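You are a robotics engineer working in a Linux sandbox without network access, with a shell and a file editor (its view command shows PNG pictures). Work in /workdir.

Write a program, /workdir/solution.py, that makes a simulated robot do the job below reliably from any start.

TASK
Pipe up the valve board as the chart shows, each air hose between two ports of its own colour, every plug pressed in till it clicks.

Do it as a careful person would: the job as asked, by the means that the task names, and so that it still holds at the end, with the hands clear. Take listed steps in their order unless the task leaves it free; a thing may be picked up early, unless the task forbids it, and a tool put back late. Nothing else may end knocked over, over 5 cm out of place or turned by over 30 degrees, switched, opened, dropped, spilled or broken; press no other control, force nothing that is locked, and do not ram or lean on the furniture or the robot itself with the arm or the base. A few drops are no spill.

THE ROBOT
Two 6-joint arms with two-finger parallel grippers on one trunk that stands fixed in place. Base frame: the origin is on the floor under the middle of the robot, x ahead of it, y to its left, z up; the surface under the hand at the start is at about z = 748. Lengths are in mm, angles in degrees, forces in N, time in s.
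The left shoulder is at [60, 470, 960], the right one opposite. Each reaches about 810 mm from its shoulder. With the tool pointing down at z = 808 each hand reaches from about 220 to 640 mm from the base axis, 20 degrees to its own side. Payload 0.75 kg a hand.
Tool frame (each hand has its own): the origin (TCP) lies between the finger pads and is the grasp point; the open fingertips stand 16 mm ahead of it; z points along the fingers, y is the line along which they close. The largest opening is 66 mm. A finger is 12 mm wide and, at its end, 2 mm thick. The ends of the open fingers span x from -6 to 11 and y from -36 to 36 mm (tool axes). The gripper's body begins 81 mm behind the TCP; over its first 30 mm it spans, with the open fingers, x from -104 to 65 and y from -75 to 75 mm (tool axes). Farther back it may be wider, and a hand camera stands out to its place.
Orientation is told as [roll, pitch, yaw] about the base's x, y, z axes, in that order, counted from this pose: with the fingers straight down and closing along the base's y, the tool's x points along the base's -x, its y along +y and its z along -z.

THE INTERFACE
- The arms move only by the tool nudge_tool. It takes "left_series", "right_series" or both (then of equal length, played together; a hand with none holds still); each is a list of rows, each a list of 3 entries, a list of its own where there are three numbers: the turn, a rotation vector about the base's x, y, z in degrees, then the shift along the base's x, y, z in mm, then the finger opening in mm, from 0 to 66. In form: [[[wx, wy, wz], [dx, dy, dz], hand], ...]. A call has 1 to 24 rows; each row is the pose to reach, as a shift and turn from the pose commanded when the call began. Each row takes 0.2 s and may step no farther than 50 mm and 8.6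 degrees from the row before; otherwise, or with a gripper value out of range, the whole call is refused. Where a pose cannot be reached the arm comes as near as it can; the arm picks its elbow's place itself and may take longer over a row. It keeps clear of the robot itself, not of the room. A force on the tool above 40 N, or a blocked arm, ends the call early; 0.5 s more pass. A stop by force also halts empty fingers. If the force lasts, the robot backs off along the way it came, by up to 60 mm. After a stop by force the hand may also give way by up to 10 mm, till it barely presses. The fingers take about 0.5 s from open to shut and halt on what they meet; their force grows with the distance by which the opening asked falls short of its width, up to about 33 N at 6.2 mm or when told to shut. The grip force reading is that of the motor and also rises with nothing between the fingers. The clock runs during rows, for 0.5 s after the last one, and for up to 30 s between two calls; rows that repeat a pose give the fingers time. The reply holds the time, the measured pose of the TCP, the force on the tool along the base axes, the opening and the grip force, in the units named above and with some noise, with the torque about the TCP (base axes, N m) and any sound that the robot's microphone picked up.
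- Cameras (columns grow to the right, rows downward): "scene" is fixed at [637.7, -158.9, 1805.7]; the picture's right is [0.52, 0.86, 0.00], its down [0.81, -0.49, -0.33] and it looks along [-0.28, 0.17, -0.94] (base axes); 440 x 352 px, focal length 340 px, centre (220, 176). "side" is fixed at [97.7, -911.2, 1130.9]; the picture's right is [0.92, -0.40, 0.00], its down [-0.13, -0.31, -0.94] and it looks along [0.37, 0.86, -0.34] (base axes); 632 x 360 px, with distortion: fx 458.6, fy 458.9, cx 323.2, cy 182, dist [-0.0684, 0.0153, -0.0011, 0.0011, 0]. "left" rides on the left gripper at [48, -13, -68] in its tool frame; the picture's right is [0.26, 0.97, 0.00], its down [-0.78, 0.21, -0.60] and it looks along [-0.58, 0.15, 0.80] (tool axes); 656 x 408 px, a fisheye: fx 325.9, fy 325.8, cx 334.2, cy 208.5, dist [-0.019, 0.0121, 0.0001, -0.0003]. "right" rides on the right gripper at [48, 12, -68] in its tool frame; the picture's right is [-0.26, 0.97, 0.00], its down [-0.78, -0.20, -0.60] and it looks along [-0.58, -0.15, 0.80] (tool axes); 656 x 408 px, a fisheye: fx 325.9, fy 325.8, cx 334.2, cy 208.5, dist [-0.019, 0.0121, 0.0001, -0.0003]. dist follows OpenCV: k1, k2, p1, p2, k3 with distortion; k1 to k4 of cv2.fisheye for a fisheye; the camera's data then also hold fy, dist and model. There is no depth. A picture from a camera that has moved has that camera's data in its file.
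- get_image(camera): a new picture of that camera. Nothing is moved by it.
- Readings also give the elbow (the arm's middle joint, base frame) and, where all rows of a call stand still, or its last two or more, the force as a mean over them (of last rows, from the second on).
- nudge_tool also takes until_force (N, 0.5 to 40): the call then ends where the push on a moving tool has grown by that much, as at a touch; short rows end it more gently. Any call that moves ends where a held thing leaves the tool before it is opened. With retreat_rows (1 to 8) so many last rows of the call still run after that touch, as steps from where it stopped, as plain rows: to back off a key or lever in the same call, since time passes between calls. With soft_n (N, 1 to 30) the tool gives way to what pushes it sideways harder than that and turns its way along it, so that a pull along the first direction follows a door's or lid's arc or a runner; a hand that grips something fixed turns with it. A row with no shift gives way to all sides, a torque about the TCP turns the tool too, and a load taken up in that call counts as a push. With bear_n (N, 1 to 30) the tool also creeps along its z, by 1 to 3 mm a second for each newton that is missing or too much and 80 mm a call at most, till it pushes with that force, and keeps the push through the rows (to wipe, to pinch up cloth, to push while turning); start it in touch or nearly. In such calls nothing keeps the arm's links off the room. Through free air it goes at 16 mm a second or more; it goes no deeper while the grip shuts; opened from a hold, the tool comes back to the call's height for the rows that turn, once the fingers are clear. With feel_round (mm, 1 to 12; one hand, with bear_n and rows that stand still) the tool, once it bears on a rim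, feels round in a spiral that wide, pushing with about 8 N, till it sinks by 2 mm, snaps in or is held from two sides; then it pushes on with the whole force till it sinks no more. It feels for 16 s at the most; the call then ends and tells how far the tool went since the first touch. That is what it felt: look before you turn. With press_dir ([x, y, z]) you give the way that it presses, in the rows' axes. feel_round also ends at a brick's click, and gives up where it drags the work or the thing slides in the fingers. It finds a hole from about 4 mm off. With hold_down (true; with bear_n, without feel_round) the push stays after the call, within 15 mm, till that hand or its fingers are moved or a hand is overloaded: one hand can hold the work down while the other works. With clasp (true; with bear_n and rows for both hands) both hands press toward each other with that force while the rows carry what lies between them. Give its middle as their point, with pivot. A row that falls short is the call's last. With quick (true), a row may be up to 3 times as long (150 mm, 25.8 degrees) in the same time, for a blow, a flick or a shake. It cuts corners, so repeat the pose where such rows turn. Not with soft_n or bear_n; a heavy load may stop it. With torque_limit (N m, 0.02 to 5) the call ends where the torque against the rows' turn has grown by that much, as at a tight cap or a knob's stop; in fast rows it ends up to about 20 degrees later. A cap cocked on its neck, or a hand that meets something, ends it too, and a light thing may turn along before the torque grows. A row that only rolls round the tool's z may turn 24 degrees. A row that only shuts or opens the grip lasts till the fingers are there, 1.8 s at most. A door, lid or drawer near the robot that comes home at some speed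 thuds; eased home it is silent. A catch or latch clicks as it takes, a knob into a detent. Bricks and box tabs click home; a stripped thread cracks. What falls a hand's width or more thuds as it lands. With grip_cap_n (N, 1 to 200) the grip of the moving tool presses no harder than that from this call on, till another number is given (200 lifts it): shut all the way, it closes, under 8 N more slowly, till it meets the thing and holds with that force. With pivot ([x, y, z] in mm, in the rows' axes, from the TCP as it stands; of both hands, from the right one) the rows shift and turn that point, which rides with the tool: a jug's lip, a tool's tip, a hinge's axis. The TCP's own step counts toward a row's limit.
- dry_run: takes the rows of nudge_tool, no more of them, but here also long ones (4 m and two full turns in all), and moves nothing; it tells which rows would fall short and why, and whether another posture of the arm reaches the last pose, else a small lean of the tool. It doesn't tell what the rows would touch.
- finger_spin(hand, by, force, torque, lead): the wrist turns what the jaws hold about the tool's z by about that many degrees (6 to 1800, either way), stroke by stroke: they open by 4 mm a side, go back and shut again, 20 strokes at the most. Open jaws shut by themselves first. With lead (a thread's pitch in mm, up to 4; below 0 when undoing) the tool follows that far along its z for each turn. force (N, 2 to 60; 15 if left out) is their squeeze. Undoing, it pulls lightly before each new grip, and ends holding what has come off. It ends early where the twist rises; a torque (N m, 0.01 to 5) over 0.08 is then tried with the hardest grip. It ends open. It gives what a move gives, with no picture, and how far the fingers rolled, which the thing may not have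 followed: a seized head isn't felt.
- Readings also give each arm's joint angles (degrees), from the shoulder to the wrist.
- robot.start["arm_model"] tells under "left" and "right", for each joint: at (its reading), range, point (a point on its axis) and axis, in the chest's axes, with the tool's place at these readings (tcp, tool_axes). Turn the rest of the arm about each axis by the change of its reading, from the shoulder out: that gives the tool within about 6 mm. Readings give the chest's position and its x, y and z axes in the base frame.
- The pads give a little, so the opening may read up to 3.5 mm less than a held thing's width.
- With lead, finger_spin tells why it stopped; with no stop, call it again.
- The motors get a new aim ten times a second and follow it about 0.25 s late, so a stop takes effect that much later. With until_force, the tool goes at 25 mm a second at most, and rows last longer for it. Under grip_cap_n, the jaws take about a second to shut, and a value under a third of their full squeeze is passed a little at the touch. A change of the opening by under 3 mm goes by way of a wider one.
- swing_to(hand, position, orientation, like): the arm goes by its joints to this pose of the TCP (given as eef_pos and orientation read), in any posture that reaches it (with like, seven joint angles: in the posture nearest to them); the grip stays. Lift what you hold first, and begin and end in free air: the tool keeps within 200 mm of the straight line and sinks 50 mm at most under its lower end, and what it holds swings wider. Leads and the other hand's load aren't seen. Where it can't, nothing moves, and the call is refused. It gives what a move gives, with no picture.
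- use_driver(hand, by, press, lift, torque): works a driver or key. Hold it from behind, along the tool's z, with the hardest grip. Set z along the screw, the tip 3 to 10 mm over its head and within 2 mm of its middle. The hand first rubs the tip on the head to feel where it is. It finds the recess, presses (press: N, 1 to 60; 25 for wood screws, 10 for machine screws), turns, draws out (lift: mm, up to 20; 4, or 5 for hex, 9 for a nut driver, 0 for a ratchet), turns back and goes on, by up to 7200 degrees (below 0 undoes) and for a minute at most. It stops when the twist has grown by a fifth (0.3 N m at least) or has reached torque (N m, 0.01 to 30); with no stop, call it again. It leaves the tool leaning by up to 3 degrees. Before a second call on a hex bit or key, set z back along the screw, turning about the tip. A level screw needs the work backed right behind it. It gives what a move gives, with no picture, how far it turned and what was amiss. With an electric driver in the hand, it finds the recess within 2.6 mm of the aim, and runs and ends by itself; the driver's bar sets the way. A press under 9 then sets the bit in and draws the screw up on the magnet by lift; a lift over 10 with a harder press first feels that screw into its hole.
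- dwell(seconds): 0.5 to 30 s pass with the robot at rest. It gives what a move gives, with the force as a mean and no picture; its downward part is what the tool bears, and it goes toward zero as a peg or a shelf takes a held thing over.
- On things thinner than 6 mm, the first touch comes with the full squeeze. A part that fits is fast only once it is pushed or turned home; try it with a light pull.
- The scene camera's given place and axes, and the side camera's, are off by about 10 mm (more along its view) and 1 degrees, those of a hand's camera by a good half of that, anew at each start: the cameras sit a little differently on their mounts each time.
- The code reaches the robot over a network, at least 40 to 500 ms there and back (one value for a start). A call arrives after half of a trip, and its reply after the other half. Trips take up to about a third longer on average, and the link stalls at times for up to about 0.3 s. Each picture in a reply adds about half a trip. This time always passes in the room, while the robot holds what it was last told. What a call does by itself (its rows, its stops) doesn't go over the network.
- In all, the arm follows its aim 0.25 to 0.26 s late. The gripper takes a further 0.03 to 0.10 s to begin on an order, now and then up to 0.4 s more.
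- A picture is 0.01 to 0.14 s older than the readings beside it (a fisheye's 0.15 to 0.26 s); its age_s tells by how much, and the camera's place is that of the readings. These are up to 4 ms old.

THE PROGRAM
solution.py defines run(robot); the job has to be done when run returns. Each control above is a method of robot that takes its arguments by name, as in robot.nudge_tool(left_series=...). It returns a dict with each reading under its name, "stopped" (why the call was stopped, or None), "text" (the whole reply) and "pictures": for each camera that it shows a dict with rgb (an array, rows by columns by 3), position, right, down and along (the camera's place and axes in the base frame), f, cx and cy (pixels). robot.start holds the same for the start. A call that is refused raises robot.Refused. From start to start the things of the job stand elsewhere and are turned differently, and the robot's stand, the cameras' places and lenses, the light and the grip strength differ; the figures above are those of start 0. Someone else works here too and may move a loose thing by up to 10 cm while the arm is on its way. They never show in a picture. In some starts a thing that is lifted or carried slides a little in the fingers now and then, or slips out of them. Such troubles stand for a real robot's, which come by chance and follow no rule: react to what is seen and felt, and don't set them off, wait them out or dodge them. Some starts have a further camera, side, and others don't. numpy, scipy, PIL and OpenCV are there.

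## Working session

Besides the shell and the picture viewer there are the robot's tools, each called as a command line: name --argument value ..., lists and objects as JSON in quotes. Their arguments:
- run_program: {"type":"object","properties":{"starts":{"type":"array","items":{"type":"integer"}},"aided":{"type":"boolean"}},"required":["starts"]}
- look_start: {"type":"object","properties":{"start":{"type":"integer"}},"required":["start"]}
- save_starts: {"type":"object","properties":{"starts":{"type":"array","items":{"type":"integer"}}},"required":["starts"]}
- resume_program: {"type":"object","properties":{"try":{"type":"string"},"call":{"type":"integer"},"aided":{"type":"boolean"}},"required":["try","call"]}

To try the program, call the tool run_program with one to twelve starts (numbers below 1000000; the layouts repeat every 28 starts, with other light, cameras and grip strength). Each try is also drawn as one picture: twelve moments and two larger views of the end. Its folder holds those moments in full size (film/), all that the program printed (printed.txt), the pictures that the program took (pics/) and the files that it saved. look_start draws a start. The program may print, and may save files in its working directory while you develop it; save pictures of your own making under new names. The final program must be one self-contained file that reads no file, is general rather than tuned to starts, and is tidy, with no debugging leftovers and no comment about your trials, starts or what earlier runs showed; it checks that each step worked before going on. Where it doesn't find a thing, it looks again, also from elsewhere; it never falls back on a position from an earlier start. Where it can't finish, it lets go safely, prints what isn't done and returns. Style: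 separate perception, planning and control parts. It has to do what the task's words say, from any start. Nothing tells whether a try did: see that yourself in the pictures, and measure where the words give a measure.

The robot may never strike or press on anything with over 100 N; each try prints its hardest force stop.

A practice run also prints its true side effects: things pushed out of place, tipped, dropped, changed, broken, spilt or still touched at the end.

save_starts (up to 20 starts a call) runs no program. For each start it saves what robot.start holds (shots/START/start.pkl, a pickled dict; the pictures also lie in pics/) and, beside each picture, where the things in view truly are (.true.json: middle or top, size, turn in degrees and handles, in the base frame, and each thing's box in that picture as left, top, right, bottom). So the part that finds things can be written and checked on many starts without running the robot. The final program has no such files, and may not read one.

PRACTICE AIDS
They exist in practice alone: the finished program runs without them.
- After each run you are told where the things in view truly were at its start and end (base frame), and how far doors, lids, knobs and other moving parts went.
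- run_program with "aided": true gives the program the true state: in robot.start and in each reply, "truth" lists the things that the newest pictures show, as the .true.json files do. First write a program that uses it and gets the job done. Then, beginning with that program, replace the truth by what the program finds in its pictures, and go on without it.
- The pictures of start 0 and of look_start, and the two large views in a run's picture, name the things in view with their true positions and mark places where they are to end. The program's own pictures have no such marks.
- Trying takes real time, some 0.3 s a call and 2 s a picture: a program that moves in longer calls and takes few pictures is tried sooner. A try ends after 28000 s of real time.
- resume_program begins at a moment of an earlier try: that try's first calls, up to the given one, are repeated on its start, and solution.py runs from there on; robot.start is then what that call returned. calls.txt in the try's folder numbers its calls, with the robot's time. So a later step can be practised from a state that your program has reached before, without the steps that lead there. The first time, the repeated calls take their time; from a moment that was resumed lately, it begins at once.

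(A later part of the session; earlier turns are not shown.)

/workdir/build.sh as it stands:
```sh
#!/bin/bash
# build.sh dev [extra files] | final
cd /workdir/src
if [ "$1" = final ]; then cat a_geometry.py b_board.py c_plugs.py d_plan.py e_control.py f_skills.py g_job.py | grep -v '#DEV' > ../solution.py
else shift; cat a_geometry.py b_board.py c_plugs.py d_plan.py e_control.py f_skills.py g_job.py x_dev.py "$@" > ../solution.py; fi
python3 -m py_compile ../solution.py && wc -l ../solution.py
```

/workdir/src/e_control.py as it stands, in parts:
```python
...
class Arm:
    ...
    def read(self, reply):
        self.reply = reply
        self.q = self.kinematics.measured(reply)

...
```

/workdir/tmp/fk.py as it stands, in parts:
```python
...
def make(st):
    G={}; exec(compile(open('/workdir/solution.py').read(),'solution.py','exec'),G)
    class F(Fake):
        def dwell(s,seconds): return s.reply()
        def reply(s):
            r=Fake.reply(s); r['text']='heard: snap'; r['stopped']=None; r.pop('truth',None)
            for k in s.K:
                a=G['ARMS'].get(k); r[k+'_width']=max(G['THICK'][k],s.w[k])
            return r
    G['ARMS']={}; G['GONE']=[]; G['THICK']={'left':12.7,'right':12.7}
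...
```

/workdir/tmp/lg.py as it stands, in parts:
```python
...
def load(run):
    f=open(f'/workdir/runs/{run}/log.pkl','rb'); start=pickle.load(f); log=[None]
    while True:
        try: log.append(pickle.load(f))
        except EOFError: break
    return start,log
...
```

run_program --starts '[162,152,140,141,144,146,148,150,155,156,158,166]' --aided true

```text
start 162: the program ran to its end; ended at 1060 s after 630 calls; force stops 0; side effects: none; picture: runs/021_start162/film.png
truly, at the start (base frame, mm): red air hose middle [256.0, 333.0, 744.0]; red hose plug middle [256.0, 213.0, 746.0], turned 11.0 degrees; red hose plug middle [301.0, 222.0, 746.0], turned 11.0 degrees; blue air hose middle [378.0, 292.0, 744.0]; blue hose plug middle [343.0, 177.0, 746.0], turned -6.0 degrees; blue hose plug middle [389.0, 173.0, 746.0], turned -6.0 degrees; yellow air hose middle [307.0, -386.0, 744.0]; yellow hose plug middle [302.0, -266.0, 746.0], turned -9.0 degrees; yellow hose plug middle [348.0, -273.0, 746.0], turned -9.0 degrees; blue air hose middle [474.0, -401.0, 744.0]; blue hose plug middle [420.0, -294.0, 746.0], turned 15.0 degrees; blue hose plug middle [464.0, -281.0, 746.0], turned 15.0 degrees; yellow air hose middle [474.0, 321.0, 744.0]; yellow hose plug middle [440.0, 206.0, 746.0], turned -6.0 degrees; yellow hose plug middle [486.0, 202.0, 746.0], turned -6.0 degrees; blue air hose middle [577.0, 352.0, 744.0]
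truly, at the end (base frame, mm): red air hose middle [428.0, 81.0, 899.0]; red hose plug middle [335.0, 55.0, 803.0], turned 75.0 degrees; red hose plug middle [532.0, 82.0, 803.0], turned 111.0 degrees; blue air hose middle [425.0, 7.0, 899.0]; blue hose plug middle [335.0, -47.0, 803.0], turned 43.0 degrees; blue hose plug middle [533.0, 38.0, 803.0], turned 120.0 degrees; yellow air hose middle [469.0, -195.0, 904.0]; yellow hose plug middle [418.0, -163.0, 803.0], turned 163.0 degrees; yellow hose plug middle [533.0, -182.0, 803.0], turned 119.0 degrees; blue air hose middle [471.0, -113.0, 912.0]; blue hose plug middle [418.0, -87.0, 803.0], turned -174.0 degrees; blue hose plug middle [533.0, -138.0, 803.0], turned 116.0 degrees; yellow air hose middle [475.0, -44.0, 915.0]; yellow hose plug middle [418.0, 17.0, 803.0], turned -159.0 degrees; yellow hose plug middle [533.0, -94.0, 803.0], turned -55.0 degrees; blue air hose middle [513.0, 22.0, 863.0]
All 7 hoses are plugged in as the chart shows.

start 152: the program ran to its end; ended at 1115 s after 600 calls; force stops 0; side effects: none; picture: runs/021_start152/film.png
truly, at the start (base frame, mm): red air hose middle [293.0, 305.0, 744.0]; red hose plug middle [274.0, 187.0, 746.0], turned 2.0 degrees; red hose plug middle [320.0, 188.0, 746.0], turned 2.0 degrees; blue air hose middle [397.0, 300.0, 744.0]; blue hose plug middle [372.0, 183.0, 746.0], turned -1.0 degrees; blue hose plug middle [417.0, 182.0, 746.0], turned -1.0 degrees; yellow air hose middle [354.0, -410.0, 744.0]; yellow hose plug middle [275.0, -320.0, 746.0], turned 30.0 degrees; yellow hose plug middle [314.0, -296.0, 746.0], turned 30.0 degrees; blue air hose middle [462.0, -407.0, 744.0]; blue hose plug middle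 [426.0, -293.0, 746.0], turned 8.0 degrees; blue hose plug middle [457.0, -289.0, 746.0], turned 12.0 degrees; yellow air hose middle [499.0, 334.0, 744.0]; yellow hose plug middle [471.0, 217.0, 746.0], turned -3.0 degrees; yellow hose plug middle [517.0, 215.0, 746.0], turned -3.0 degrees; blue air hose middle [605.0, 250.0, 744.0]
truly, at the end (base frame, mm): red air hose middle [429.0, 74.0, 901.0]; red hose plug middle [335.0, 55.0, 803.0], turned 65.0 degrees; red hose plug middle [533.0, 82.0, 803.0], turned 121.0 degrees; blue air hose middle [455.0, 5.0, 906.0]; blue hose plug middle [533.0, -50.0, 803.0], turned 129.0 degrees; blue hose plug middle [418.0, 93.0, 803.0], turned 121.0 degrees; yellow air hose middle [470.0, -193.0, 905.0]; yellow hose plug middle [418.0, -163.0, 803.0], turned 165.0 degrees; yellow hose plug middle [533.0, -182.0, 803.0], turned 118.0 degrees; blue air hose middle [441.0, -17.0, 906.0]; blue hose plug middle [335.0, -47.0, 803.0], turned 45.0 degrees; blue hose plug middle [533.0, 38.0, 803.0], turned -71.0 degrees; yellow air hose middle [475.0, -48.0, 908.0]; yellow hose plug middle [418.0, 17.0, 803.0], turned -159.0 degrees; yellow hose plug middle [533.0, -94.0, 803.0], turned -63.0 degrees; blue air hose middle [480.0, -111.0, 918.0]
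All 7 hoses are plugged in as the chart shows.

start 140: the program ran to its end; ended at 1059 s after 595 calls; force stops 0; side effects: none; picture: runs/021_start140/film.png
truly, at the start (base frame, mm): red air hose middle [346.0, 304.0, 746.0]; red hose plug middle [255.0, 225.0, 746.0], turned -39.0 degrees; red hose plug middle [292.0, 197.0, 746.0], turned -37.0 degrees; blue air hose middle [413.0, 336.0, 745.0]; blue hose plug middle [384.0, 223.0, 747.0], turned -10.0 degrees; blue hose plug middle [423.0, 215.0, 746.0], turned -5.0 degrees; yellow air hose middle [347.0, -436.0, 744.0]; yellow hose plug middle [295.0, -327.0, 746.0], turned 16.0 degrees; yellow hose plug middle [330.0, -320.0, 746.0], turned 19.0 degrees; blue air hose middle [409.0, -410.0, 745.0]; blue hose plug middle [398.0, -293.0, 746.0], turned -4.0 degrees; blue hose plug middle [413.0, -292.0, 746.0], turned 6.0 degrees; yellow air hose middle [496.0, 311.0, 744.0]; yellow hose plug middle [457.0, 197.0, 746.0], turned -8.0 degrees; yellow hose plug middle [502.0, 191.0, 746.0], turned -8.0 degrees; blue air hose middle [612.0, 321.0, 744.0]
truly, at the end (base frame, mm): red air hose middle [441.0, 45.0, 905.0]; red hose plug middle [533.0, 82.0, 803.0], turned 119.0 degrees; red hose plug middle [335.0, 55.0, 803.0], turned -129.0 degrees; blue air hose middle [477.0, -119.0, 915.0]; blue hose plug middle [533.0, -138.0, 803.0], turned 148.0 degrees; blue hose plug middle [418.0, -87.0, 803.0], turned -170.0 degrees; yellow air hose middle [445.0, -79.0, 903.0]; yellow hose plug middle [335.0, -123.0, 803.0], turned 39.0 degrees; yellow hose plug middle [532.0, -6.0, 803.0], turned -44.0 degrees; blue air hose middle [440.0, -9.0, 907.0]; blue hose plug middle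 [335.0, -47.0, 803.0], turned 49.0 degrees; blue hose plug middle [533.0, 38.0, 803.0], turned -59.0 degrees; yellow air hose middle [464.0, -50.0, 914.0]; yellow hose plug middle [418.0, 17.0, 803.0], turned -168.0 degrees; yellow hose plug middle [533.0, -94.0, 803.0], turned -51.0 degrees; blue air hose middle [513.0, 21.0, 868.0]
All 7 hoses are plugged in as the chart shows.

start 141: the program ran to its end; ended at 1364 s after 627 calls; force stops 0; side effects: none; picture: runs/021_start141/film.png
truly, at the start (base frame, mm): red air hose middle [347.0, 337.0, 745.0]; red hose plug middle [297.0, 228.0, 746.0], turned -15.0 degrees; red hose plug middle [338.0, 218.0, 746.0], turned -21.0 degrees; blue air hose middle [383.0, 364.0, 747.0]; blue hose plug middle [438.0, 259.0, 746.0], turned 41.0 degrees; blue hose plug middle [460.0, 276.0, 746.0], turned 28.0 degrees; yellow air hose middle [354.0, -440.0, 744.0]; yellow hose plug middle [395.0, -327.0, 746.0], turned -31.0 degrees; yellow hose plug middle [434.0, -350.0, 746.0], turned -31.0 degrees; blue air hose middle [457.0, -398.0, 749.0]; blue hose plug middle [440.0, -283.0, 746.0], turned 1.0 degrees; blue hose plug middle [486.0, -282.0, 746.0], turned 2.0 degrees; yellow air hose middle [530.0, 321.0, 744.0]; yellow hose plug middle [509.0, 203.0, 746.0], turned 1.0 degrees; yellow hose plug middle [555.0, 204.0, 746.0], turned 1.0 degrees; blue air hose middle [598.0, 344.0, 744.0]
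truly, at the end (base frame, mm): red air hose middle [479.0, 77.0, 899.0]; red hose plug middle [385.0, 55.0, 803.0], turned 89.0 degrees; red hose plug middle [582.0, 82.0, 803.0], turned 118.0 degrees; blue air hose middle [476.0, 3.0, 901.0]; blue hose plug middle [385.0, -47.0, 803.0], turned 46.0 degrees; blue hose plug middle [583.0, 38.0, 803.0], turned 114.0 degrees; yellow air hose middle [495.0, -75.0, 903.0]; yellow hose plug middle [385.0, -123.0, 803.0], turned 36.0 degrees; yellow hose plug middle [583.0, -6.0, 803.0], turned -58.0 degrees; blue air hose middle [542.0, -115.0, 915.0]; blue hose plug middle [583.0, -138.0, 803.0], turned 119.0 degrees; blue hose plug middle [468.0, -87.0, 803.0], turned 21.0 degrees; yellow air hose middle [510.0, -56.0, 908.0]; yellow hose plug middle [583.0, -94.0, 803.0], turned 111.0 degrees; yellow hose plug middle [468.0, 17.0, 803.0], turned -171.0 degrees; blue air hose middle [553.0, 7.0, 865.0]
All 7 hoses are plugged in as the chart shows.

start 144: the program ran to its end; ended at 1091 s after 589 calls; force stops 0; side effects: none; picture: runs/021_start144/film.png
truly, at the start (base frame, mm): red air hose middle [263.0, 324.0, 744.0]; red hose plug middle [249.0, 205.0, 746.0], turned 4.0 degrees; red hose plug middle [295.0, 208.0, 746.0], turned 4.0 degrees; blue air hose middle [363.0, 327.0, 744.0]; blue hose plug middle [369.0, 208.0, 746.0], turned 14.0 degrees; blue hose plug middle [414.0, 219.0, 746.0], turned 14.0 degrees; yellow air hose middle [268.0, -401.0, 744.0]; yellow hose plug middle [252.0, -283.0, 746.0], turned -4.0 degrees; yellow hose plug middle [298.0, -286.0, 746.0], turned -4.0 degrees; blue air hose middle [457.0, -419.0, 744.0]; blue hose plug middle [411.0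, -308.0, 746.0], turned 12.0 degrees; blue hose plug middle [456.0, -299.0, 746.0], turned 12.0 degrees; yellow air hose middle [480.0, 336.0, 744.0]; yellow hose plug middle [470.0, 217.0, 746.0], turned 6.0 degrees; yellow hose plug middle [516.0, 220.0, 746.0], turned 7.0 degrees; blue air hose middle [559.0, 332.0, 744.0]
truly, at the end (base frame, mm): red air hose middle [428.0, 82.0, 898.0]; red hose plug middle [335.0, 55.0, 803.0], turned 66.0 degrees; red hose plug middle [533.0, 82.0, 803.0], turned 119.0 degrees; blue air hose middle [436.0, -25.0, 905.0]; blue hose plug middle [533.0, 38.0, 803.0], turned 116.0 degrees; blue hose plug middle [335.0, -47.0, 803.0], turned -176.0 degrees; yellow air hose middle [470.0, -193.0, 905.0]; yellow hose plug middle [418.0, -163.0, 803.0], turned 157.0 degrees; yellow hose plug middle [533.0, -182.0, 803.0], turned 119.0 degrees; blue air hose middle [467.0, -124.0, 909.0]; blue hose plug middle [418.0, -87.0, 803.0], turned -175.0 degrees; blue hose plug middle [533.0, -138.0, 803.0], turned 120.0 degrees; yellow air hose middle [459.0, -44.0, 904.0]; yellow hose plug middle [418.0, 17.0, 803.0], turned -159.0 degrees; yellow hose plug middle [533.0, -94.0, 803.0], turned -66.0 degrees; blue air hose middle [508.0, 9.0, 849.0]
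All 7 hoses are plugged in as the chart shows.

start 146: the program ran to its end; ended at 1303 s after 645 calls; force stops 0; side effects: none; picture: runs/021_start146/film.png
truly, at the start (base frame, mm): red air hose middle [272.0, 389.0, 744.0]; red hose plug middle [289.0, 270.0, 746.0], turned 19.0 degrees; red hose plug middle [332.0, 285.0, 746.0], turned 19.0 degrees; blue air hose middle [376.0, 336.0, 745.0]; blue hose plug middle [361.0, 218.0, 746.0], turned 7.0 degrees; blue hose plug middle [407.0, 224.0, 746.0], turned 6.0 degrees; yellow air hose middle [236.0, -336.0, 743.0]; yellow hose plug middle [257.0, -217.0, 746.0], turned -21.0 degrees; yellow hose plug middle [300.0, -234.0, 746.0], turned -21.0 degrees; blue air hose middle [437.0, -347.0, 744.0]; blue hose plug middle [407.0, -231.0, 746.0], turned 4.0 degrees; blue hose plug middle [453.0, -228.0, 746.0], turned 4.0 degrees; yellow air hose middle [414.0, 405.0, 744.0]; yellow hose plug middle [397.0, 286.0, 746.0], turned 2.0 degrees; yellow hose plug middle [443.0, 288.0, 746.0], turned 2.0 degrees; blue air hose middle [551.0, 386.0, 744.0]
truly, at the end (base frame, mm): red air hose middle [428.0, 131.0, 898.0]; red hose plug middle [335.0, 105.0, 803.0], turned 80.0 degrees; red hose plug middle [533.0, 132.0, 803.0], turned 122.0 degrees; blue air hose middle [422.0, 56.0, 898.0]; blue hose plug middle [335.0, 3.0, 803.0], turned 67.0 degrees; blue hose plug middle [533.0, 88.0, 803.0], turned 121.0 degrees; yellow air hose middle [434.0, -7.0, 904.0]; yellow hose plug middle [533.0, 44.0, 803.0], turned 101.0 degrees; yellow hose plug middle [335.0, -73.0, 803.0], turned 82.0 degrees; blue air hose middle [487.0, -45.0, 915.0]; blue hose plug middle [533.0,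 -88.0, 803.0], turned 118.0 degrees; blue hose plug middle [418.0, -37.0, 803.0], turned 10.0 degrees; yellow air hose middle [474.0, 2.0, 912.0]; yellow hose plug middle [533.0, -44.0, 803.0], turned 119.0 degrees; yellow hose plug middle [418.0, 67.0, 803.0], turned -161.0 degrees; blue air hose middle [513.0, 72.0, 864.0]
All 7 hoses are plugged in as the chart shows.

start 148: the program ran to its end; ended at 1170 s after 615 calls; force stops 0; side effects: none; picture: runs/021_start148/film.png
truly, at the start (base frame, mm): red air hose middle [259.0, 378.0, 744.0]; red hose plug middle [273.0, 259.0, 746.0], turned 18.0 degrees; red hose plug middle [317.0, 273.0, 746.0], turned 18.0 degrees; blue air hose middle [400.0, 363.0, 744.0]; blue hose plug middle [371.0, 247.0, 746.0], turned -3.0 degrees; blue hose plug middle [417.0, 245.0, 746.0], turned -3.0 degrees; yellow air hose middle [304.0, -387.0, 744.0]; yellow hose plug middle [287.0, -268.0, 746.0], turned -3.0 degrees; yellow hose plug middle [333.0, -271.0, 746.0], turned -3.0 degrees; blue air hose middle [384.0, -337.0, 744.0]; blue hose plug middle [375.0, -218.0, 746.0], turned -7.0 degrees; blue hose plug middle [421.0, -223.0, 746.0], turned -7.0 degrees; yellow air hose middle [468.0, 387.0, 744.0]; yellow hose plug middle [456.0, 268.0, 746.0], turned 5.0 degrees; yellow hose plug middle [501.0, 272.0, 746.0], turned 5.0 degrees; blue air hose middle [604.0, 299.0, 744.0]
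truly, at the end (base frame, mm): red air hose middle [431.0, 122.0, 900.0]; red hose plug middle [335.0, 105.0, 803.0], turned 86.0 degrees; red hose plug middle [533.0, 132.0, 803.0], turned 112.0 degrees; blue air hose middle [512.0, 71.0, 867.0]; blue hose plug middle [418.0, 143.0, 803.0], turned 133.0 degrees; blue hose plug middle [533.0, 0.0, 803.0], turned -73.0 degrees; yellow air hose middle [469.0, -146.0, 904.0]; yellow hose plug middle [418.0, -113.0, 803.0], turned 171.0 degrees; yellow hose plug middle [533.0, -132.0, 803.0], turned 119.0 degrees; blue air hose middle [467.0, -72.0, 910.0]; blue hose plug middle [418.0, -37.0, 803.0], turned -170.0 degrees; blue hose plug middle [533.0, -88.0, 803.0], turned 120.0 degrees; yellow air hose middle [458.0, 6.0, 902.0]; yellow hose plug middle [418.0, 67.0, 803.0], turned -158.0 degrees; yellow hose plug middle [533.0, -44.0, 803.0], turned -68.0 degrees; blue air hose middle [436.0, 28.0, 905.0]
All 7 hoses are plugged in as the chart shows.

start 150: the program ran to its end; ended at 1278 s after 664 calls; force stops 0; side effects: none; picture: runs/021_start150/film.png
truly, at the start (base frame, mm): red air hose middle [288.0, 392.0, 744.0]; red hose plug middle [272.0, 274.0, 746.0], turned 3.0 degrees; red hose plug middle [318.0, 276.0, 746.0], turned 3.0 degrees; blue air hose middle [436.0, 410.0, 745.0]; blue hose plug middle [388.0, 304.0, 746.0], turned -14.0 degrees; blue hose plug middle [412.0, 294.0, 746.0], turned -21.0 degrees; yellow air hose middle [374.0, -351.0, 744.0]; yellow hose plug middle [331.0, -239.0, 746.0], turned 10.0 degrees; yellow hose plug middle [377.0, -231.0, 746.0], turned 10.0 degrees; blue air hose middle [435.0, -284.0, 744.0]; blue hose plug middle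 [409.0, -167.0, 746.0], turned 2.0 degrees; blue hose plug middle [455.0, -166.0, 746.0], turned 2.0 degrees; yellow air hose middle [443.0, 424.0, 748.0]; yellow hose plug middle [478.0, 313.0, 746.0], turned -168.0 degrees; yellow hose plug middle [503.0, 327.0, 747.0], turned -150.0 degrees; blue air hose middle [567.0, 390.0, 744.0]
truly, at the end (base frame, mm): red air hose middle [429.0, 177.0, 899.0]; red hose plug middle [335.0, 155.0, 803.0], turned 83.0 degrees; red hose plug middle [533.0, 182.0, 803.0], turned 120.0 degrees; blue air hose middle [431.0, 106.0, 900.0]; blue hose plug middle [533.0, 138.0, 803.0], turned -32.0 degrees; blue hose plug middle [335.0, 53.0, 803.0], turned -102.0 degrees; yellow air hose middle [476.0, 68.0, 915.0]; yellow hose plug middle [533.0, 6.0, 803.0], turned 106.0 degrees; yellow hose plug middle [418.0, 117.0, 803.0], turned 50.0 degrees; blue air hose middle [474.0, 9.0, 913.0]; blue hose plug middle [533.0, -38.0, 803.0], turned 117.0 degrees; blue hose plug middle [418.0, 13.0, 803.0], turned 15.0 degrees; yellow air hose middle [455.0, 18.0, 899.0]; yellow hose plug middle [336.0, -23.0, 803.0], turned 79.0 degrees; yellow hose plug middle [533.0, 94.0, 803.0], turned -67.0 degrees; blue air hose middle [469.0, 110.0, 911.0]
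Trying again: the left hand lost its hold.
All 7 hoses are plugged in as the chart shows.

start 155: the program ran to its end; ended at 1186 s after 618 calls; force stops 0; side effects: none; picture: runs/021_start155/film.png
truly, at the start (base frame, mm): red air hose middle [331.0, 307.0, 744.0]; red hose plug middle [263.0, 209.0, 746.0], turned -24.0 degrees; red hose plug middle [305.0, 190.0, 746.0], turned -24.0 degrees; blue air hose middle [422.0, 305.0, 744.0]; blue hose plug middle [375.0, 198.0, 746.0], turned -11.0 degrees; blue hose plug middle [413.0, 184.0, 746.0], turned -14.0 degrees; yellow air hose middle [339.0, -439.0, 744.0]; yellow hose plug middle [316.0, -322.0, 746.0], turned 0.0 degrees; yellow hose plug middle [362.0, -321.0, 746.0], turned 0.0 degrees; blue air hose middle [500.0, -387.0, 749.0]; blue hose plug middle [439.0, -286.0, 747.0], turned -146.0 degrees; blue hose plug middle [466.0, -279.0, 748.0], turned -163.0 degrees; yellow air hose middle [506.0, 287.0, 744.0]; yellow hose plug middle [471.0, 172.0, 746.0], turned -5.0 degrees; yellow hose plug middle [516.0, 168.0, 746.0], turned -7.0 degrees; blue air hose middle [575.0, 288.0, 744.0]
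truly, at the end (base frame, mm): red air hose middle [430.0, 72.0, 900.0]; red hose plug middle [335.0, 55.0, 803.0], turned 85.0 degrees; red hose plug middle [532.0, 82.0, 803.0], turned 119.0 degrees; blue air hose middle [455.0, 5.0, 906.0]; blue hose plug middle [533.0, -50.0, 803.0], turned 124.0 degrees; blue hose plug middle [418.0, 93.0, 803.0], turned 132.0 degrees; yellow air hose middle [485.0, -160.0, 916.0]; yellow hose plug middle [533.0, -182.0, 803.0], turned 118.0 degrees; yellow hose plug middle [418.0, -163.0, 803.0], turned -1.0 degrees; blue air hose middle [440.0, -17.0, 906.0]; blue hose plug middle [533.0, 38.0, 803.0], turned 108.0 degrees; blue hose plug middle [335.0, -47.0, 803.0], turned -140.0 degrees; yellow air hose middle [474.0, -46.0, 913.0]; yellow hose plug middle [533.0, -94.0, 803.0], turned 118.0 degrees; yellow hose plug middle [418.0, 17.0, 803.0], turned -169.0 degrees; blue air hose middle [483.0, -103.0, 917.0]
All 7 hoses are plugged in as the chart shows.

start 156: the program ran to its end; ended at 1217 s after 737 calls; force stops 0; side effects: none; picture: runs/021_start156/film.png
truly, at the start (base frame, mm): red air hose middle [317.0, 350.0, 744.0]; red hose plug middle [273.0, 238.0, 746.0], turned -11.0 degrees; red hose plug middle [318.0, 230.0, 746.0], turned -11.0 degrees; blue air hose middle [425.0, 295.0, 744.0]; blue hose plug middle [365.0, 193.0, 746.0], turned -19.0 degrees; blue hose plug middle [401.0, 179.0, 746.0], turned -22.0 degrees; yellow air hose middle [315.0, -392.0, 744.0]; yellow hose plug middle [294.0, -274.0, 746.0], turned -1.0 degrees; yellow hose plug middle [340.0, -275.0, 746.0], turned -1.0 degrees; blue air hose middle [394.0, -443.0, 744.0]; blue hose plug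 middle [399.0, -324.0, 746.0], turned -12.0 degrees; blue hose plug middle [444.0, -333.0, 746.0], turned -15.0 degrees; yellow air hose middle [456.0, 357.0, 748.0]; yellow hose plug middle [503.0, 248.0, 747.0], turned -171.0 degrees; yellow hose plug middle [522.0, 267.0, 746.0], turned -133.0 degrees; blue air hose middle [603.0, 347.0, 744.0]
truly, at the end (base frame, mm): red air hose middle [440.0, 53.0, 908.0]; red hose plug middle [533.0, 82.0, 803.0], turned 120.0 degrees; red hose plug middle [335.0, 55.0, 803.0], turned -109.0 degrees; blue air hose middle [430.0, -2.0, 900.0]; blue hose plug middle [336.0, -47.0, 803.0], turned 60.0 degrees; blue hose plug middle [533.0, 38.0, 803.0], turned 119.0 degrees; yellow air hose middle [484.0, -26.0, 913.0]; yellow hose plug middle [533.0, -94.0, 803.0], turned 115.0 degrees; yellow hose plug middle [418.0, 17.0, 803.0], turned 11.0 degrees; blue air hose middle [468.0, -129.0, 907.0]; blue hose plug middle [418.0, -87.0, 803.0], turned -173.0 degrees; blue hose plug middle [533.0, -138.0, 803.0], turned 119.0 degrees; yellow air hose middle [454.0, -84.0, 896.0]; yellow hose plug middle [335.0, -123.0, 803.0], turned 92.0 degrees; yellow hose plug middle [533.0, -6.0, 803.0], turned -100.0 degrees; blue air hose middle [513.0, 21.0, 859.0]
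Trying again: the plug didn't click into 1B.
Trying again: the plug didn't click into 1B.
All 7 hoses are plugged in as the chart shows.

start 158: the program ran to its end; ended at 1595 s after 880 calls; force stops 0; side effects: none; picture: runs/021_start158/film.png
truly, at the start (base frame, mm): red air hose middle [258.0, 318.0, 744.0]; red hose plug middle [259.0, 198.0, 746.0], turned 11.0 degrees; red hose plug middle [304.0, 207.0, 746.0], turned 11.0 degrees; blue air hose middle [360.0, 297.0, 744.0]; blue hose plug middle [356.0, 177.0, 746.0], turned 10.0 degrees; blue hose plug middle [402.0, 185.0, 746.0], turned 10.0 degrees; yellow air hose middle [254.0, -413.0, 744.0]; yellow hose plug middle [257.0, -293.0, 746.0], turned -13.0 degrees; yellow hose plug middle [302.0, -303.0, 746.0], turned -13.0 degrees; blue air hose middle [456.0, -392.0, 744.0]; blue hose plug middle [417.0, -278.0, 746.0], turned 9.0 degrees; blue hose plug middle [461.0, -273.0, 746.0], turned 9.0 degrees; yellow air hose middle [432.0, 294.0, 744.0]; yellow hose plug middle [451.0, 176.0, 746.0], turned 20.0 degrees; yellow hose plug middle [494.0, 191.0, 746.0], turned 20.0 degrees; blue air hose middle [510.0, 326.0, 744.0]
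truly, at the end (base frame, mm): red air hose middle [429.0, 75.0, 905.0]; red hose plug middle [335.0, 55.0, 803.0], turned 24.0 degrees; red hose plug middle [533.0, 82.0, 803.0], turned 89.0 degrees; blue air hose middle [454.0, 4.0, 905.0]; blue hose plug middle [533.0, -49.0, 803.0], turned 117.0 degrees; blue hose plug middle [418.0, 93.0, 803.0], turned 90.0 degrees; yellow air hose middle [436.0, -55.0, 902.0]; yellow hose plug middle [533.0, -6.0, 803.0], turned 93.0 degrees; yellow hose plug middle [335.0, -123.0, 803.0], turned 21.0 degrees; blue air hose middle [491.0, -94.0, 913.0]; blue hose plug middle [533.0, -138.0, 803.0], turned 118.0 degrees; blue hose plug middle [418.0, -87.0, 803.0], turned -5.0 degrees; yellow air hose middle [475.0, -45.0, 913.0]; yellow hose plug middle [533.0, -94.0, 803.0], turned 137.0 degrees; yellow hose plug middle [418.0, 17.0, 803.0], turned 172.0 degrees; blue air hose middle [430.0, -6.0, 904.0]
Trying again: the plug didn't click into DOOR A.
Trying again: the left hand lost its hold.
Trying again: the yellow hose doesn't hang free.
Trying again: the yellow hose doesn't hang free.
Trying again: the yellow hose doesn't hang free.
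Trying again: the yellow hose doesn't hang free.
Trying again: the plug didn't click into 1A.
All 7 hoses are plugged in as the chart shows.

start 166: the program ran to its end; ended at 1656 s after 713 calls; force stops 0; side effects: none; picture: runs/021_start166/film.png
truly, at the start (base frame, mm): red air hose middle [290.0, 403.0, 744.0]; red hose plug middle [294.0, 283.0, 746.0], turned 13.0 degrees; red hose plug middle [339.0, 293.0, 746.0], turned 13.0 degrees; blue air hose middle [401.0, 368.0, 744.0]; blue hose plug middle [380.0, 251.0, 746.0], turned 1.0 degrees; blue hose plug middle [426.0, 252.0, 746.0], turned 1.0 degrees; yellow air hose middle [352.0, -345.0, 744.0]; yellow hose plug middle [331.0, -227.0, 746.0], turned -1.0 degrees; yellow hose plug middle [377.0, -228.0, 746.0], turned -1.0 degrees; blue air hose middle [451.0, -369.0, 744.0]; blue hose plug middle [422.0, -252.0, 746.0], turned 3.0 degrees; blue hose plug middle [468.0, -250.0, 746.0], turned 3.0 degrees; yellow air hose middle [485.0, 353.0, 744.0]; yellow hose plug middle [462.0, 235.0, 746.0], turned 0.0 degrees; yellow hose plug middle [508.0, 235.0, 746.0], turned 0.0 degrees; blue air hose middle [592.0, 341.0, 744.0]
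truly, at the end (base frame, mm): red air hose middle [427.0, 133.0, 895.0]; red hose plug middle [335.0, 105.0, 803.0], turned 54.0 degrees; red hose plug middle [533.0, 132.0, 803.0], turned 144.0 degrees; blue air hose middle [446.0, 26.0, 902.0]; blue hose plug middle [533.0, 88.0, 803.0], turned 120.0 degrees; blue hose plug middle [335.0, 3.0, 803.0], turned -133.0 degrees; yellow air hose middle [485.0, -106.0, 915.0]; yellow hose plug middle [533.0, -132.0, 803.0], turned 119.0 degrees; yellow hose plug middle [418.0, -113.0, 803.0], turned 19.0 degrees; blue air hose middle [488.0, -54.0, 916.0]; blue hose plug middle [533.0, -88.0, 803.0], turned 119.0 degrees; blue hose plug middle [418.0, -37.0, 803.0], turned 0.0 degrees; yellow air hose middle [460.0, -9.0, 904.0]; yellow hose plug middle [533.0, -44.0, 803.0], turned 121.0 degrees; yellow hose plug middle [418.0, 67.0, 803.0], turned -153.0 degrees; blue air hose middle [510.0, 74.0, 854.0]
Trying again: the right hand lost its hold.
All 7 hoses are plugged in as the chart shows.
```

```bash
cd /workdir && (tmp/S 021_start162; tmp/S 021_start150; tmp/S 021_start156; tmp/S 021_start158; tmp/S 021_start166) | sed -E 's/LINK \(([^,]*),[^)]*\) \((.)[a-z]*, (.)[a-z]*\) (.)[a-z]* +(-?[0-9]+)[^ ]* (-?[0-9]+)[^|]*/\n \1 \2\3 from \4(\5,\6) /g' | cut -c1-420; cat tmp/pv.py
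```

```text
== 021_start162
59 
 2A rl from l(550,248) | 89 r:2A@90 | 105 l:DOOR A@-80 | 132 
 2B rl from l(438,217) | 173 r:2B@90 | 188 l:DOOR B@-10 | 216 
 3A rl from r(468,-287) | 249 r:3A@90 | 264 l:CLAMP A@-20 | 293 
 3B rl from r(346,-280) | 328 r:3B@90 | 345 l:CLAMP B@-40 | 374 
 1B lr from r(665,-193) | 409 l:1B@-90 | 425 r:SHUTTLE B@-10 | 454 
 1A lr from l(387,183) | 489 l:1A@-90 | 506 r:SHUTTLE A@0 | 535 
 P lr from l(297,233) | 581 l:P@-90 | 597 r:REGULATOR@30 | 630 END cpu 55 | 
== 021_start150
57 
 2A rl from l(618,280) | 69 !! the left hand lost its hold | 117 
 2A rl from l(571,272) | 148 r:2A@80 | 164 l:DOOR A@-80 | 202 
 2B rl from r(338,-251) | 231 r:2B@80 | 246 l:DOOR B@-10 | 274 
 3A rl from r(414,-182) | 307 r:3A@90 | 322 l:CLAMP A@-20 | 350 
 3B rl from r(535,-200) | 381 r:3B@90 | 397 l:CLAMP B@-10 | 425 
 1B lr from l(506,328) | 458 l:1B@-90 | 474 r:SHUTTLE B@20 | 502 
 1A lr from l(406,331) | 538 l:1A@-90 | 555 r:SHUTTLE A@20 | 586 
 P lr from l(325,282) | 621 l:P@-90 | 636 r:REGULATOR@40 | 664 END cpu 70 | 
== 021_start156
58 
 2A rl from l(591,241) | 90 r:2A@90 | 105 l:DOOR A@-90 | 132 
 2B rl from r(295,-283) | 170 r:2B@90 | 185 l:DOOR B@-20 | 221 
 3A rl from r(438,-340) | 257 r:3A@90 | 272 l:CLAMP A@-10 | 302 
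 3B rl from r(511,-308) | 334 r:3B@90 | 356 l:CLAMP B@-40 | 393 
 1B lr from l(515,276) | 453 l:1B@-90 | 481 !! the plug didnt click into 1B | 484 l:1B@-80 | 507 !! the plug didnt click into 1B | 536 l:1B@-90 | 552 r:SHUTTLE B@10 | 582 
 1A lr from l(403,185) | 617 l:1A@-90 | 632 r:SHUTTLE A@20 | 661 
 P lr from l(270,246) | 691 l:P@-90 | 707 r:REGULATOR@30 | 737 END cpu 64 | 
== 021_start158
58 
 2A rl from l(396,194) | 93 r:2A@80 | 110 l:DOOR A@-80 | 128 !! the plug didnt click into DOOR A | 132 l:DOOR A@-90 | 174 
 2B rl from l(487,200) | 187 !! the left hand lost its hold | 235 
 2B rl from l(520,209) | 269 r:2B@80 | 284 l:DOOR B@-10 | 336 
 3A rl from r(411,-288) | 366 r:3A@90 | 383 l:CLAMP A@-20 | 413 
 3B rl from r(583,-320) | 444 !! the yellow hose doesnt hang free | 470 !! the yellow hose doesnt hang free | 492 !! the yellow hose doesnt hang free | 518 !! the yellow hose doesnt hang free | 546 
 3B rl from r(330,-347) | 579 r:3B@90 | 595 l:CLAMP B@-40 | 624 
 1B lr from r(295,-312) | 660 l:1B@-90 | 675 r:SHUTTLE B@-10 | 705 
 1A lr from l(581,245) | 739 l:1A@-90 | 751 !! the plug didnt click into 1A | 754 l:1A@-100 | 771 r:SHUTTLE A@20 | 800 
 P lr from l(297,216) | 836 l:P@-90 | 851 r:REGULATOR@-10 | 880 END cpu 91 | 
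== 021_start166
63 
 2A rl from l(623,238) | 93 r:2A@90 | 108 l:DOOR A@-80 | 139 
 2B rl from l(509,246) | 173 r:2B@80 | 190 l:DOOR B@-10 | 240 
 3A rl from r(424,-258) | 274 r:3A@90 | 290 l:CLAMP A@-20 | 321 
 3B rl from r(573,-272) | 332 !! the right hand lost its hold | 382 
 3B rl from r(333,-233) | 413 r:3B@90 | 430 l:CLAMP B@-20 | 474 
 1B lr from r(529,-273) | 504 l:1B@-80 | 521 r:SHUTTLE B@10 | 552 
 1A lr from l(380,261) | 584 l:1A@-90 | 600 r:SHUTTLE A@20 | 630 
 P lr from l(337,304) | 665 l:P@-90 | 682 r:REGULATOR@10 | 713 END cpu 69 | 
exec(open('/workdir/tmp/lg.py').read())
run=sys.argv[1]; start,log=load(run); ims=[]
for n in map(int,sys.argv[2:]):
    while log[n][0]!='get_image': n+=1
    p=list(log[n][2]['pictures'].values())[0]; im=cv2.imdecode(p['rgb'],1)[...,::-1].copy()
    s=408/im.shape[0]; im=cv2.resize(im,None,fx=s,fy=s); o=np.zeros((408,656,3),np.uint8); w=min(656,im.shape[1]); x0=(im.shape[1]-w)//2; o[:,:w]=im[:,x0:x0+w]
    cv2.putText(o,'%d %s'%(n,log[n][1]['camera']),(5,20),0,0.6,(0,0,255),2); ims.append(o)
if len(ims)%2: ims.append(ims[0]*0)
cv2.imwrite('tmp/o.png',np.vstack([np.hstack(ims[i:i+2]) for i in range(0,len(ims),2)]))
```

```bash
cd /workdir && W=150 tmp/L 021_start156 453 507 'goal|awkward|reach miss' | grep -v "push 4 " | head -60; echo; W=150 tmp/L 021_start156 536 549 'goal|awkward|reach miss'
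```

```text
[453 788s] awkward left 1B 0.0 1.1 True
[453 788s] awkward right SHUTTLE B 0.3 0.3 True
[453 788s] entry [(0.0), (-0.7), (-1.3), (-2.0)]
[453 788s] SEAT left 1B -90
[453 788s] goal left [1. 110. 69.] az -89 el 37 q [28. 47. 70. 65. 49. -97.]
[453 788s] goal right [-196. -67. 150.] az 30 el 55 q [58. 4. 115. -27. 33. 54.]
[456 795s] hold [4.52 -0.62 9.11] [53.63 -1.06] tip [27.06 -0.93 25.72] score 0.54 w 11.0
[456 795s] hover 1B -90 ports ['1B', 'SHUTTLE B'] local [-1.51 0.27 -0.82] q [33.17 55.13 56.9 62.11 46.34 -88.37]
[459 798s] reach miss [0.17 -0.89 0.95] [1.18 -0.06 2.64] [-0.13 -0.08 0.08 -0.11 -0.01 0.01]
[460 799s] try -1.7 0.0 tip [0.52 -0.71 -0.11]
[462 801s] push 7 tip [0.92 -0.58 -0.66] F [-7.1, 5.6, 11.0] w 11.0 ['snap']
[465 804s] reach miss [0.61 -1.02 1.78] [-0.63 -0.35 0.03] [-0.13 -0.08 0.08 -0.11 -0.01 -0.07]
[466 805s] try -3.7 0.0 tip [0.33 -0.64 -0.89]
[468 807s] push 7 tip [-0.21 -0.81 -6.82] F [5.9, -3.5, 11.4] w 11.0 ['snap']
[469 808s] push 10 tip [-0.49 0.82 -7.1] F [-9.3, 10.7, 15.3] w 11.0 ['snap']
[470 809s] push 12 tip [-0.31 0.68 -7.6] F [-15.5, 14.0, 18.3] w 11.0 ['snap']
[471 810s] push 15 tip [-0.12 0.59 -7.7] F [-16.7, 14.5, 21.7] w 11.0 ['snap']
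[472 811s] push 15 tip [0.15 0.23 -7.66] F [-18.6, 19.1, 23.0] w 11.1 ['snap']
[473 812s] push 15 tip [-1.57 -0.68 -7.45] F [10.4, -15.3, 10.1] w 11.0 ['snap']
[474 813s] push 15 tip [1.43 -0.55 -7.01] F [19.9, -12.2, 5.1] w 11.0 ['snap']
[475 814s] push 15 tip [-0.55 -0.34 -8.39] F [-11.1, -4.0, 16.9] w 11.0 ['snap']
[476 815s] push 20 tip [-0.72 1.73 -8.48] F [-7.1, 8.7, 23.3] w 11.0 ['snap']
[478 817s] push -3 tip [-0.4 -0.35 -4.99] F [-23.6, 22.2, 3.1] w 11.0 ['snap']
[479 818s] push -7 tip [7.63 -1.23 21.05] F [17.0, -9.9, -5.5] w 11.0 ['snap']
[481 822s] TROUBLE the plug didn't click into 1B
[483 822s] awkward left 1B 0.5 1.1 True
[483 822s] awkward right SHUTTLE B 0.3 0.3 True
[484 827s] entry [(0.0), (-0.7), (-1.3), (-2.0)]
[484 827s] entry [(2.9), (0.0), (-1.3), (-2.0), (-2.7)]
[484 827s] SEAT left 1B -80
[484 827s] goal left [-14. 128. 69.] az -80 el 36 q [28. 39. 85. 75. 38. -102.]
[484 827s] goal right [-205. -49. 150.] az 25 el 35 q [67. 6. 124. -80. 34. 114.]
[488 837s] hold [4.12 -0.55 8.73] [56.12 -1.03] tip [27.37 -0.83 24.34] score 0.46 w 11.0
[488 837s] hover 1B -80 ports ['1B'] local [-0.91 0.14 -0.3] q [35.01 50.32 67.2 68.19 34.6 -88.73]
[490 839s] reach miss [-0.64 -1.13 -2.11] [-1.12 -0.51 0.63] [-0.11 -0.04 0.06 -0.09 0.07 -0.16]
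[491 840s] try -1.7 0.0 tip [1.42 -1.33 -0.51]
[493 842s] push 7 tip [-0.18 -0.5 -3.24] F [-1.8, -1.5, 9.5] w 11.0 ['snap']
[494 843s] push 10 tip [-0.31 -0.04 -6.65] F [-10.8, 2.8, 12.2] w 11.0 ['snap']
[495 844s] push 10 tip [-0.3 0.26 -6.76] F [-6.2, 7.0, 15.4] w 11.0 ['snap']
[496 845s] push 12 tip [-0.18 0.14 -6.98] F [-12.7, 9.8, 17.7] w 11.0 ['snap']
[497 846s] push 15 tip [-0.06 -0.14 -7.21] F [3.2, -0.2, 19.0] w 11.0 ['snap']
[498 847s] push 15 tip [-0.4 2.35 -7.26] F [-17.9, 16.9, 22.8] w 11.0 ['snap']
[499 848s] push 15 tip [-1.46 0.04 -7.45] F [-6.3, -0.8, 19.4] w 11.0 ['snap']
[500 849s] push 15 tip [0.98 1.58 -6.59] F [20.6, -11.9, 4.1] w 11.0 ['snap']
[501 850s] push 15 tip [-0.55 0.7 -7.63] F [-7.4, -4.4, 17.0] w 11.0 ['snap']
[502 851s] push 20 tip [-0.85 2.69 -7.96] F [-9.8, 9.1, 24.3] w 11.0 ['snap']
[504 853s] push -3 tip [-0.55 1.44 -4.15] F [-17.4, 17.3, 4.0] w 11.0 ['snap']
[505 854s] push -7 tip [5.06 -7.16 20.11] F [1.2, -0.4, -7.4] w 11.0 ['snap']
[507 858s] TROUBLE the plug didn't click into 1B

[536 900s] awkward left 1B 0.2 1.1 True
[536 900s] awkward right SHUTTLE B 0.3 0.3 True
[536 900s] entry [(0.0), (-0.7), (-1.3), (-2.0)]
[536 900s] SEAT left 1B -90
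[536 900s] goal left [1. 109. 69.] az -90 el 37 q [28. 47. 69. 65. 50. -97.]
[536 900s] goal right [-196. -67. 150.] az 30 el 55 q [58. 4. 115. -27. 33. 54.]
[539 908s] hold [1.18 0.59 12.53] [54.17 -1.99] tip [23.87 0.02 28.92] score 0.04 w 12.3
[539 908s] hover 1B -90 ports ['1B', 'SHUTTLE B'] local [-1.14 0.32 -0.8] q [32.93 55.41 56.48 62.18 47.15 -88.]
[541 910s] reach miss [-1.26 0.26 -0.43] [0.04 0.42 0.6] [-0.1 -0.1 0.17 -0.07 -0.06 0.03]
[542 911s] try -1.7 0.0 tip [0.14 -2.06 0.88]
[543 912s] push 4 tip [2.41 0.9 0.17] F [8.7, -9.3, 5.7] w 12.3 ['snap']
[544 913s] push 7 tip [-1.04 -0.76 -2.81] F [11.7, -3.4, 5.9] w 12.3 ['snap']
[545 914s] push 10 tip [-0.37 0.23 -7.86] F [-12.9, 5.4, 13.6] w 12.1 ['snap']
[546 915s] TEXT ['heard: snap']
[546 915s] push 10 tip [-0.52 0.44 -12.06] F [-1.2, 4.4, 13.2] w 12.1 ['snap']
[547 916s] push 14 tip [-0.07 0.19 -12.8] F [-14.3, 10.2, 20.2] w 12.0 ['snap']
```

```bash
cd /workdir && python3 tmp/pv.py 021_start156 455 486 538 482
```

```text
(no output)
```

View /workdir/tmp/o.png

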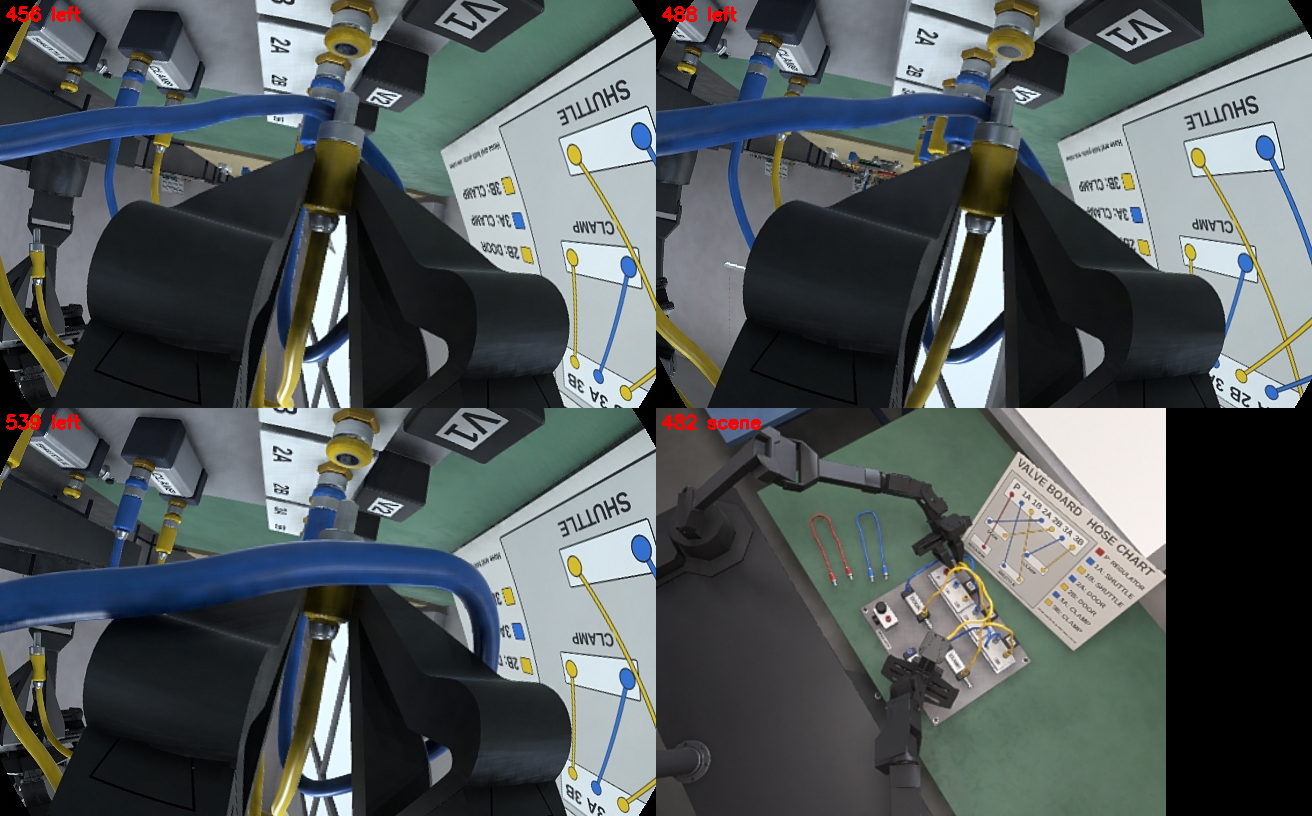

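```bash
cd /workdir && cat > tmp/fl.py <<'E'
exec(open('/workdir/tmp/lg.py').read())
B=np.load('/workdir/tmp/boards.npy')
for d in sorted(glob.glob('/workdir/runs/%s*'%sys.argv[1])):
    run=d.split('/')[-1]; start,log=load(run); b=B[int(run.split('start')[1])%28]; L=open(d+'/log.txt').read()
    seats=[(int(m.group(1)),m.group(2),m.group(3)) for m in re.finditer(r'\[(\d+) \d+s\] SEAT \w+ (.*) (-?\d+)',L)]
    out=[]; last=None
    for n,x in enumerate(log):
        if x and x[0]=='get_image' and x[2].get('truth'):
            t=x[2]['truth']; t=t['things'] if isinstance(t,dict) else t
            done=[s for s in seats if s[0]<n]
            if x[1]['camera']=='scene':
                H=[np.array(y['centre'])-[b[0],b[1],0] for y in t if y['name']=='blue air hose']; H=[h for h in H if h[2]>820 and 20<h[1]<130 and h[0]>-90]
                if H and done: out.append('%s:%d,%d,%d'%(done[-1][1][:6],*H[0]))
    print(run[-3:],[s[2] for s in seats[:2]],' | '.join(out))
E
python3 tmp/fl.py 021 | cut -c1-260
```

```text
140 ['90', '-80'] DOOR A:-33,93,907 | DOOR B:-33,93,907 | CLAMP :-33,93,907 | CLAMP :-33,93,907 | SHUTTL:-15,104,883 | SHUTTL:-88,53,907 | REGULA:-88,53,907
141 ['90', '-80'] DOOR A:-46,95,908 | DOOR B:-46,95,908 | CLAMP :-46,95,908 | 3B:-46,95,908 | 3B:-46,95,908 | CLAMP :-46,95,908 | SHUTTL:-36,73,865 | SHUTTL:-36,73,865 | REGULA:-36,73,865
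144 ['80', '-80'] DOOR A:-44,64,907 | DOOR B:-44,64,907 | CLAMP :-44,64,907 | CLAMP :-44,64,907 | SHUTTL:-30,42,849 | SHUTTL:-30,42,849 | REGULA:-30,42,849
146 ['80', '-80'] DOOR A:-34,88,908 | DOOR B:-34,88,908 | CLAMP :-34,88,908 | CLAMP :-34,88,908 | SHUTTL:-12,100,881 | SHUTTL:-13,79,864 | REGULA:-13,79,864
148 ['90', '-80'] DOOR A:-29,108,908 | DOOR B:-29,108,908 | CLAMP :-29,108,908 | CLAMP :-29,108,908 | SHUTTL:-9,118,882 | SHUTTL:-10,98,867 | REGULA:-10,98,867
150 ['80', '-80'] DOOR A:-12,84,907 | DOOR B:-12,84,907 | CLAMP :-12,84,907 | CLAMP :-12,84,907 | SHUTTL:-25,75,910 | SHUTTL:-75,58,900 | REGULA:-75,58,900
152 ['90', '-90'] DOOR A:-55,56,911 | DOOR B:-55,56,911 | CLAMP :-55,56,911 | CLAMP :-55,56,911 | SHUTTL:-75,41,906 | SHUTTL:-75,41,906 | REGULA:-75,41,906
155 ['80', '-80'] DOOR A:-56,50,911 | DOOR B:-56,50,911 | CLAMP :-56,50,911 | CLAMP :-56,50,911 | SHUTTL:-72,40,907 | SHUTTL:-75,37,906 | REGULA:-75,37,906
156 ['90', '-90'] DOOR A:-27,95,906 | DOOR B:-27,95,906 | CLAMP :-27,95,906 | CLAMP :-27,95,906 | 1B:-6,109,868 | 1B:-8,110,867 | SHUTTL:-7,94,872 | SHUTTL:-9,85,859 | REGULA:-9,85,859
158 ['80', '-80'] DOOR A:-69,82,921 | DOOR A:-65,59,912 | DOOR A:-65,59,912 | DOOR B:-65,59,912 | CLAMP :-65,59,912 | CLAMP :-65,59,912 | CLAMP :-65,59,912 | CLAMP :-65,59,912 | CLAMP :-65,59,912 | CLAMP :-65,59,912 | SHUTTL:-76,52,911 | 1A:-76,52,911 | SHUTTL
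162 ['90', '-80'] DOOR A:-50,98,907 | DOOR B:-50,98,907 | CLAMP :-50,98,907 | CLAMP :-50,98,907 | SHUTTL:-29,108,880 | SHUTTL:-30,88,863 | REGULA:-30,88,863
166 ['90', '-80'] DOOR A:-40,91,906 | DOOR B:-40,91,906 | CLAMP :-40,91,906 | CLAMP :-40,91,906 | CLAMP :-40,91,906 | SHUTTL:-23,105,875 | SHUTTL:-27,82,854 | REGULA:-27,82,854
```

```bash
cd /workdir && ./build.sh final && python3 - <<'E'
import ast,re,collections
src=open('/workdir/solution.py').read(); t=ast.parse(src)
names=collections.Counter(re.findall(r'[A-Za-z_]\w*',re.sub(r'""".*?"""|#.*?\n','\n',src,flags=re.S)))
for n in ast.walk(t):
    if isinstance(n,(ast.FunctionDef,ast.ClassDef)) and names[n.name]<2: print('unused',n.name)
    if isinstance(n,ast.Attribute) and isinstance(n.ctx,ast.Store) and not any(isinstance(m,ast.Attribute) and m.attr==n.attr and isinstance(m.ctx,ast.Load) for m in ast.walk(t)): print('attr never read',n.attr,n.lineno)
    if isinstance(n,(ast.Import,ast.ImportFrom)):
        for a in n.names:
            if names[(a.asname or a.name).split('.')[0]]<2: print('import',a.name)
for n in t.body:
    if isinstance(n,ast.Assign):
        for m in ast.walk(n.targets[0]):
            if isinstance(m,ast.Name) and names[m.id]<2: print('const',m.id)
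for f in ast.walk(t):
    if isinstance(f,ast.FunctionDef):
        st={m.id for m in ast.walk(f) if isinstance(m,ast.Name) and isinstance(m.ctx,ast.Store)}|{a.arg for a in f.args.args}
        ld={m.id for m in ast.walk(f) if isinstance(m,ast.Name) and isinstance(m.ctx,ast.Load)}
        if st-ld-{'_','self'}: print('local',f.name,st-ld-{'_','self'})
print(collections.Counter(len(l)//10*10 for l in src.splitlines() if len(l)>119))
E
sed -n 1,40p solution.py; grep -n -i "trial\|earlier\|start [0-9]\|showed\|debug\|layout" solution.py
```

```text
2364 ../solution.py
unused least_squares
unused run
attr never read ports 541
local calibrate {'view'}
Counter({120: 43, 130: 12})
"""Pipe up the valve board: plug each air hose into the two ports that the chart gives for it.

Lengths are in mm, angles in degrees, forces in N.  The parts of this file:
  geometry    rotations, the cameras, the arms' kinematics
  perception  the board and the self-calibration on it, the chart, hoses and plugs
  planning    grasps, insertion poses and paths that keep clear of the room
  control     moving an arm, and the skills built on that
  the job     which hose goes where, and in which order
"""
import contextlib
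import functools
import itertools
import re

import cv2
import numpy as np
from scipy.interpolate import interp1d
from scipy.optimize import linear_sum_assignment
from scipy.spatial.transform import Rotation

# ======================================================================================
# Geometry
# ======================================================================================

UP = np.array([0.0, 0.0, 1.0])
SIDES = ("left", "right")


def unit(v):
    v = np.asarray(v, float)
    return v / (np.linalg.norm(v, axis=-1, keepdims=True) + 1e-12)


def rot(vector):
    """The rotation matrix of a rotation vector."""
    return cv2.Rodrigues(np.radians(np.asarray(vector, float)))[0]


def rotvec(matrix):
    return Rotation.from_matrix(matrix).as_rotvec(degrees=True)
527:        """Updates the filter on these open ports; returns the picture placed anew, with the ports that it showed."""
2079:    earlier = len(sounds)
2082:        return sounds[earlier:][-1:] == ["snap"]
```

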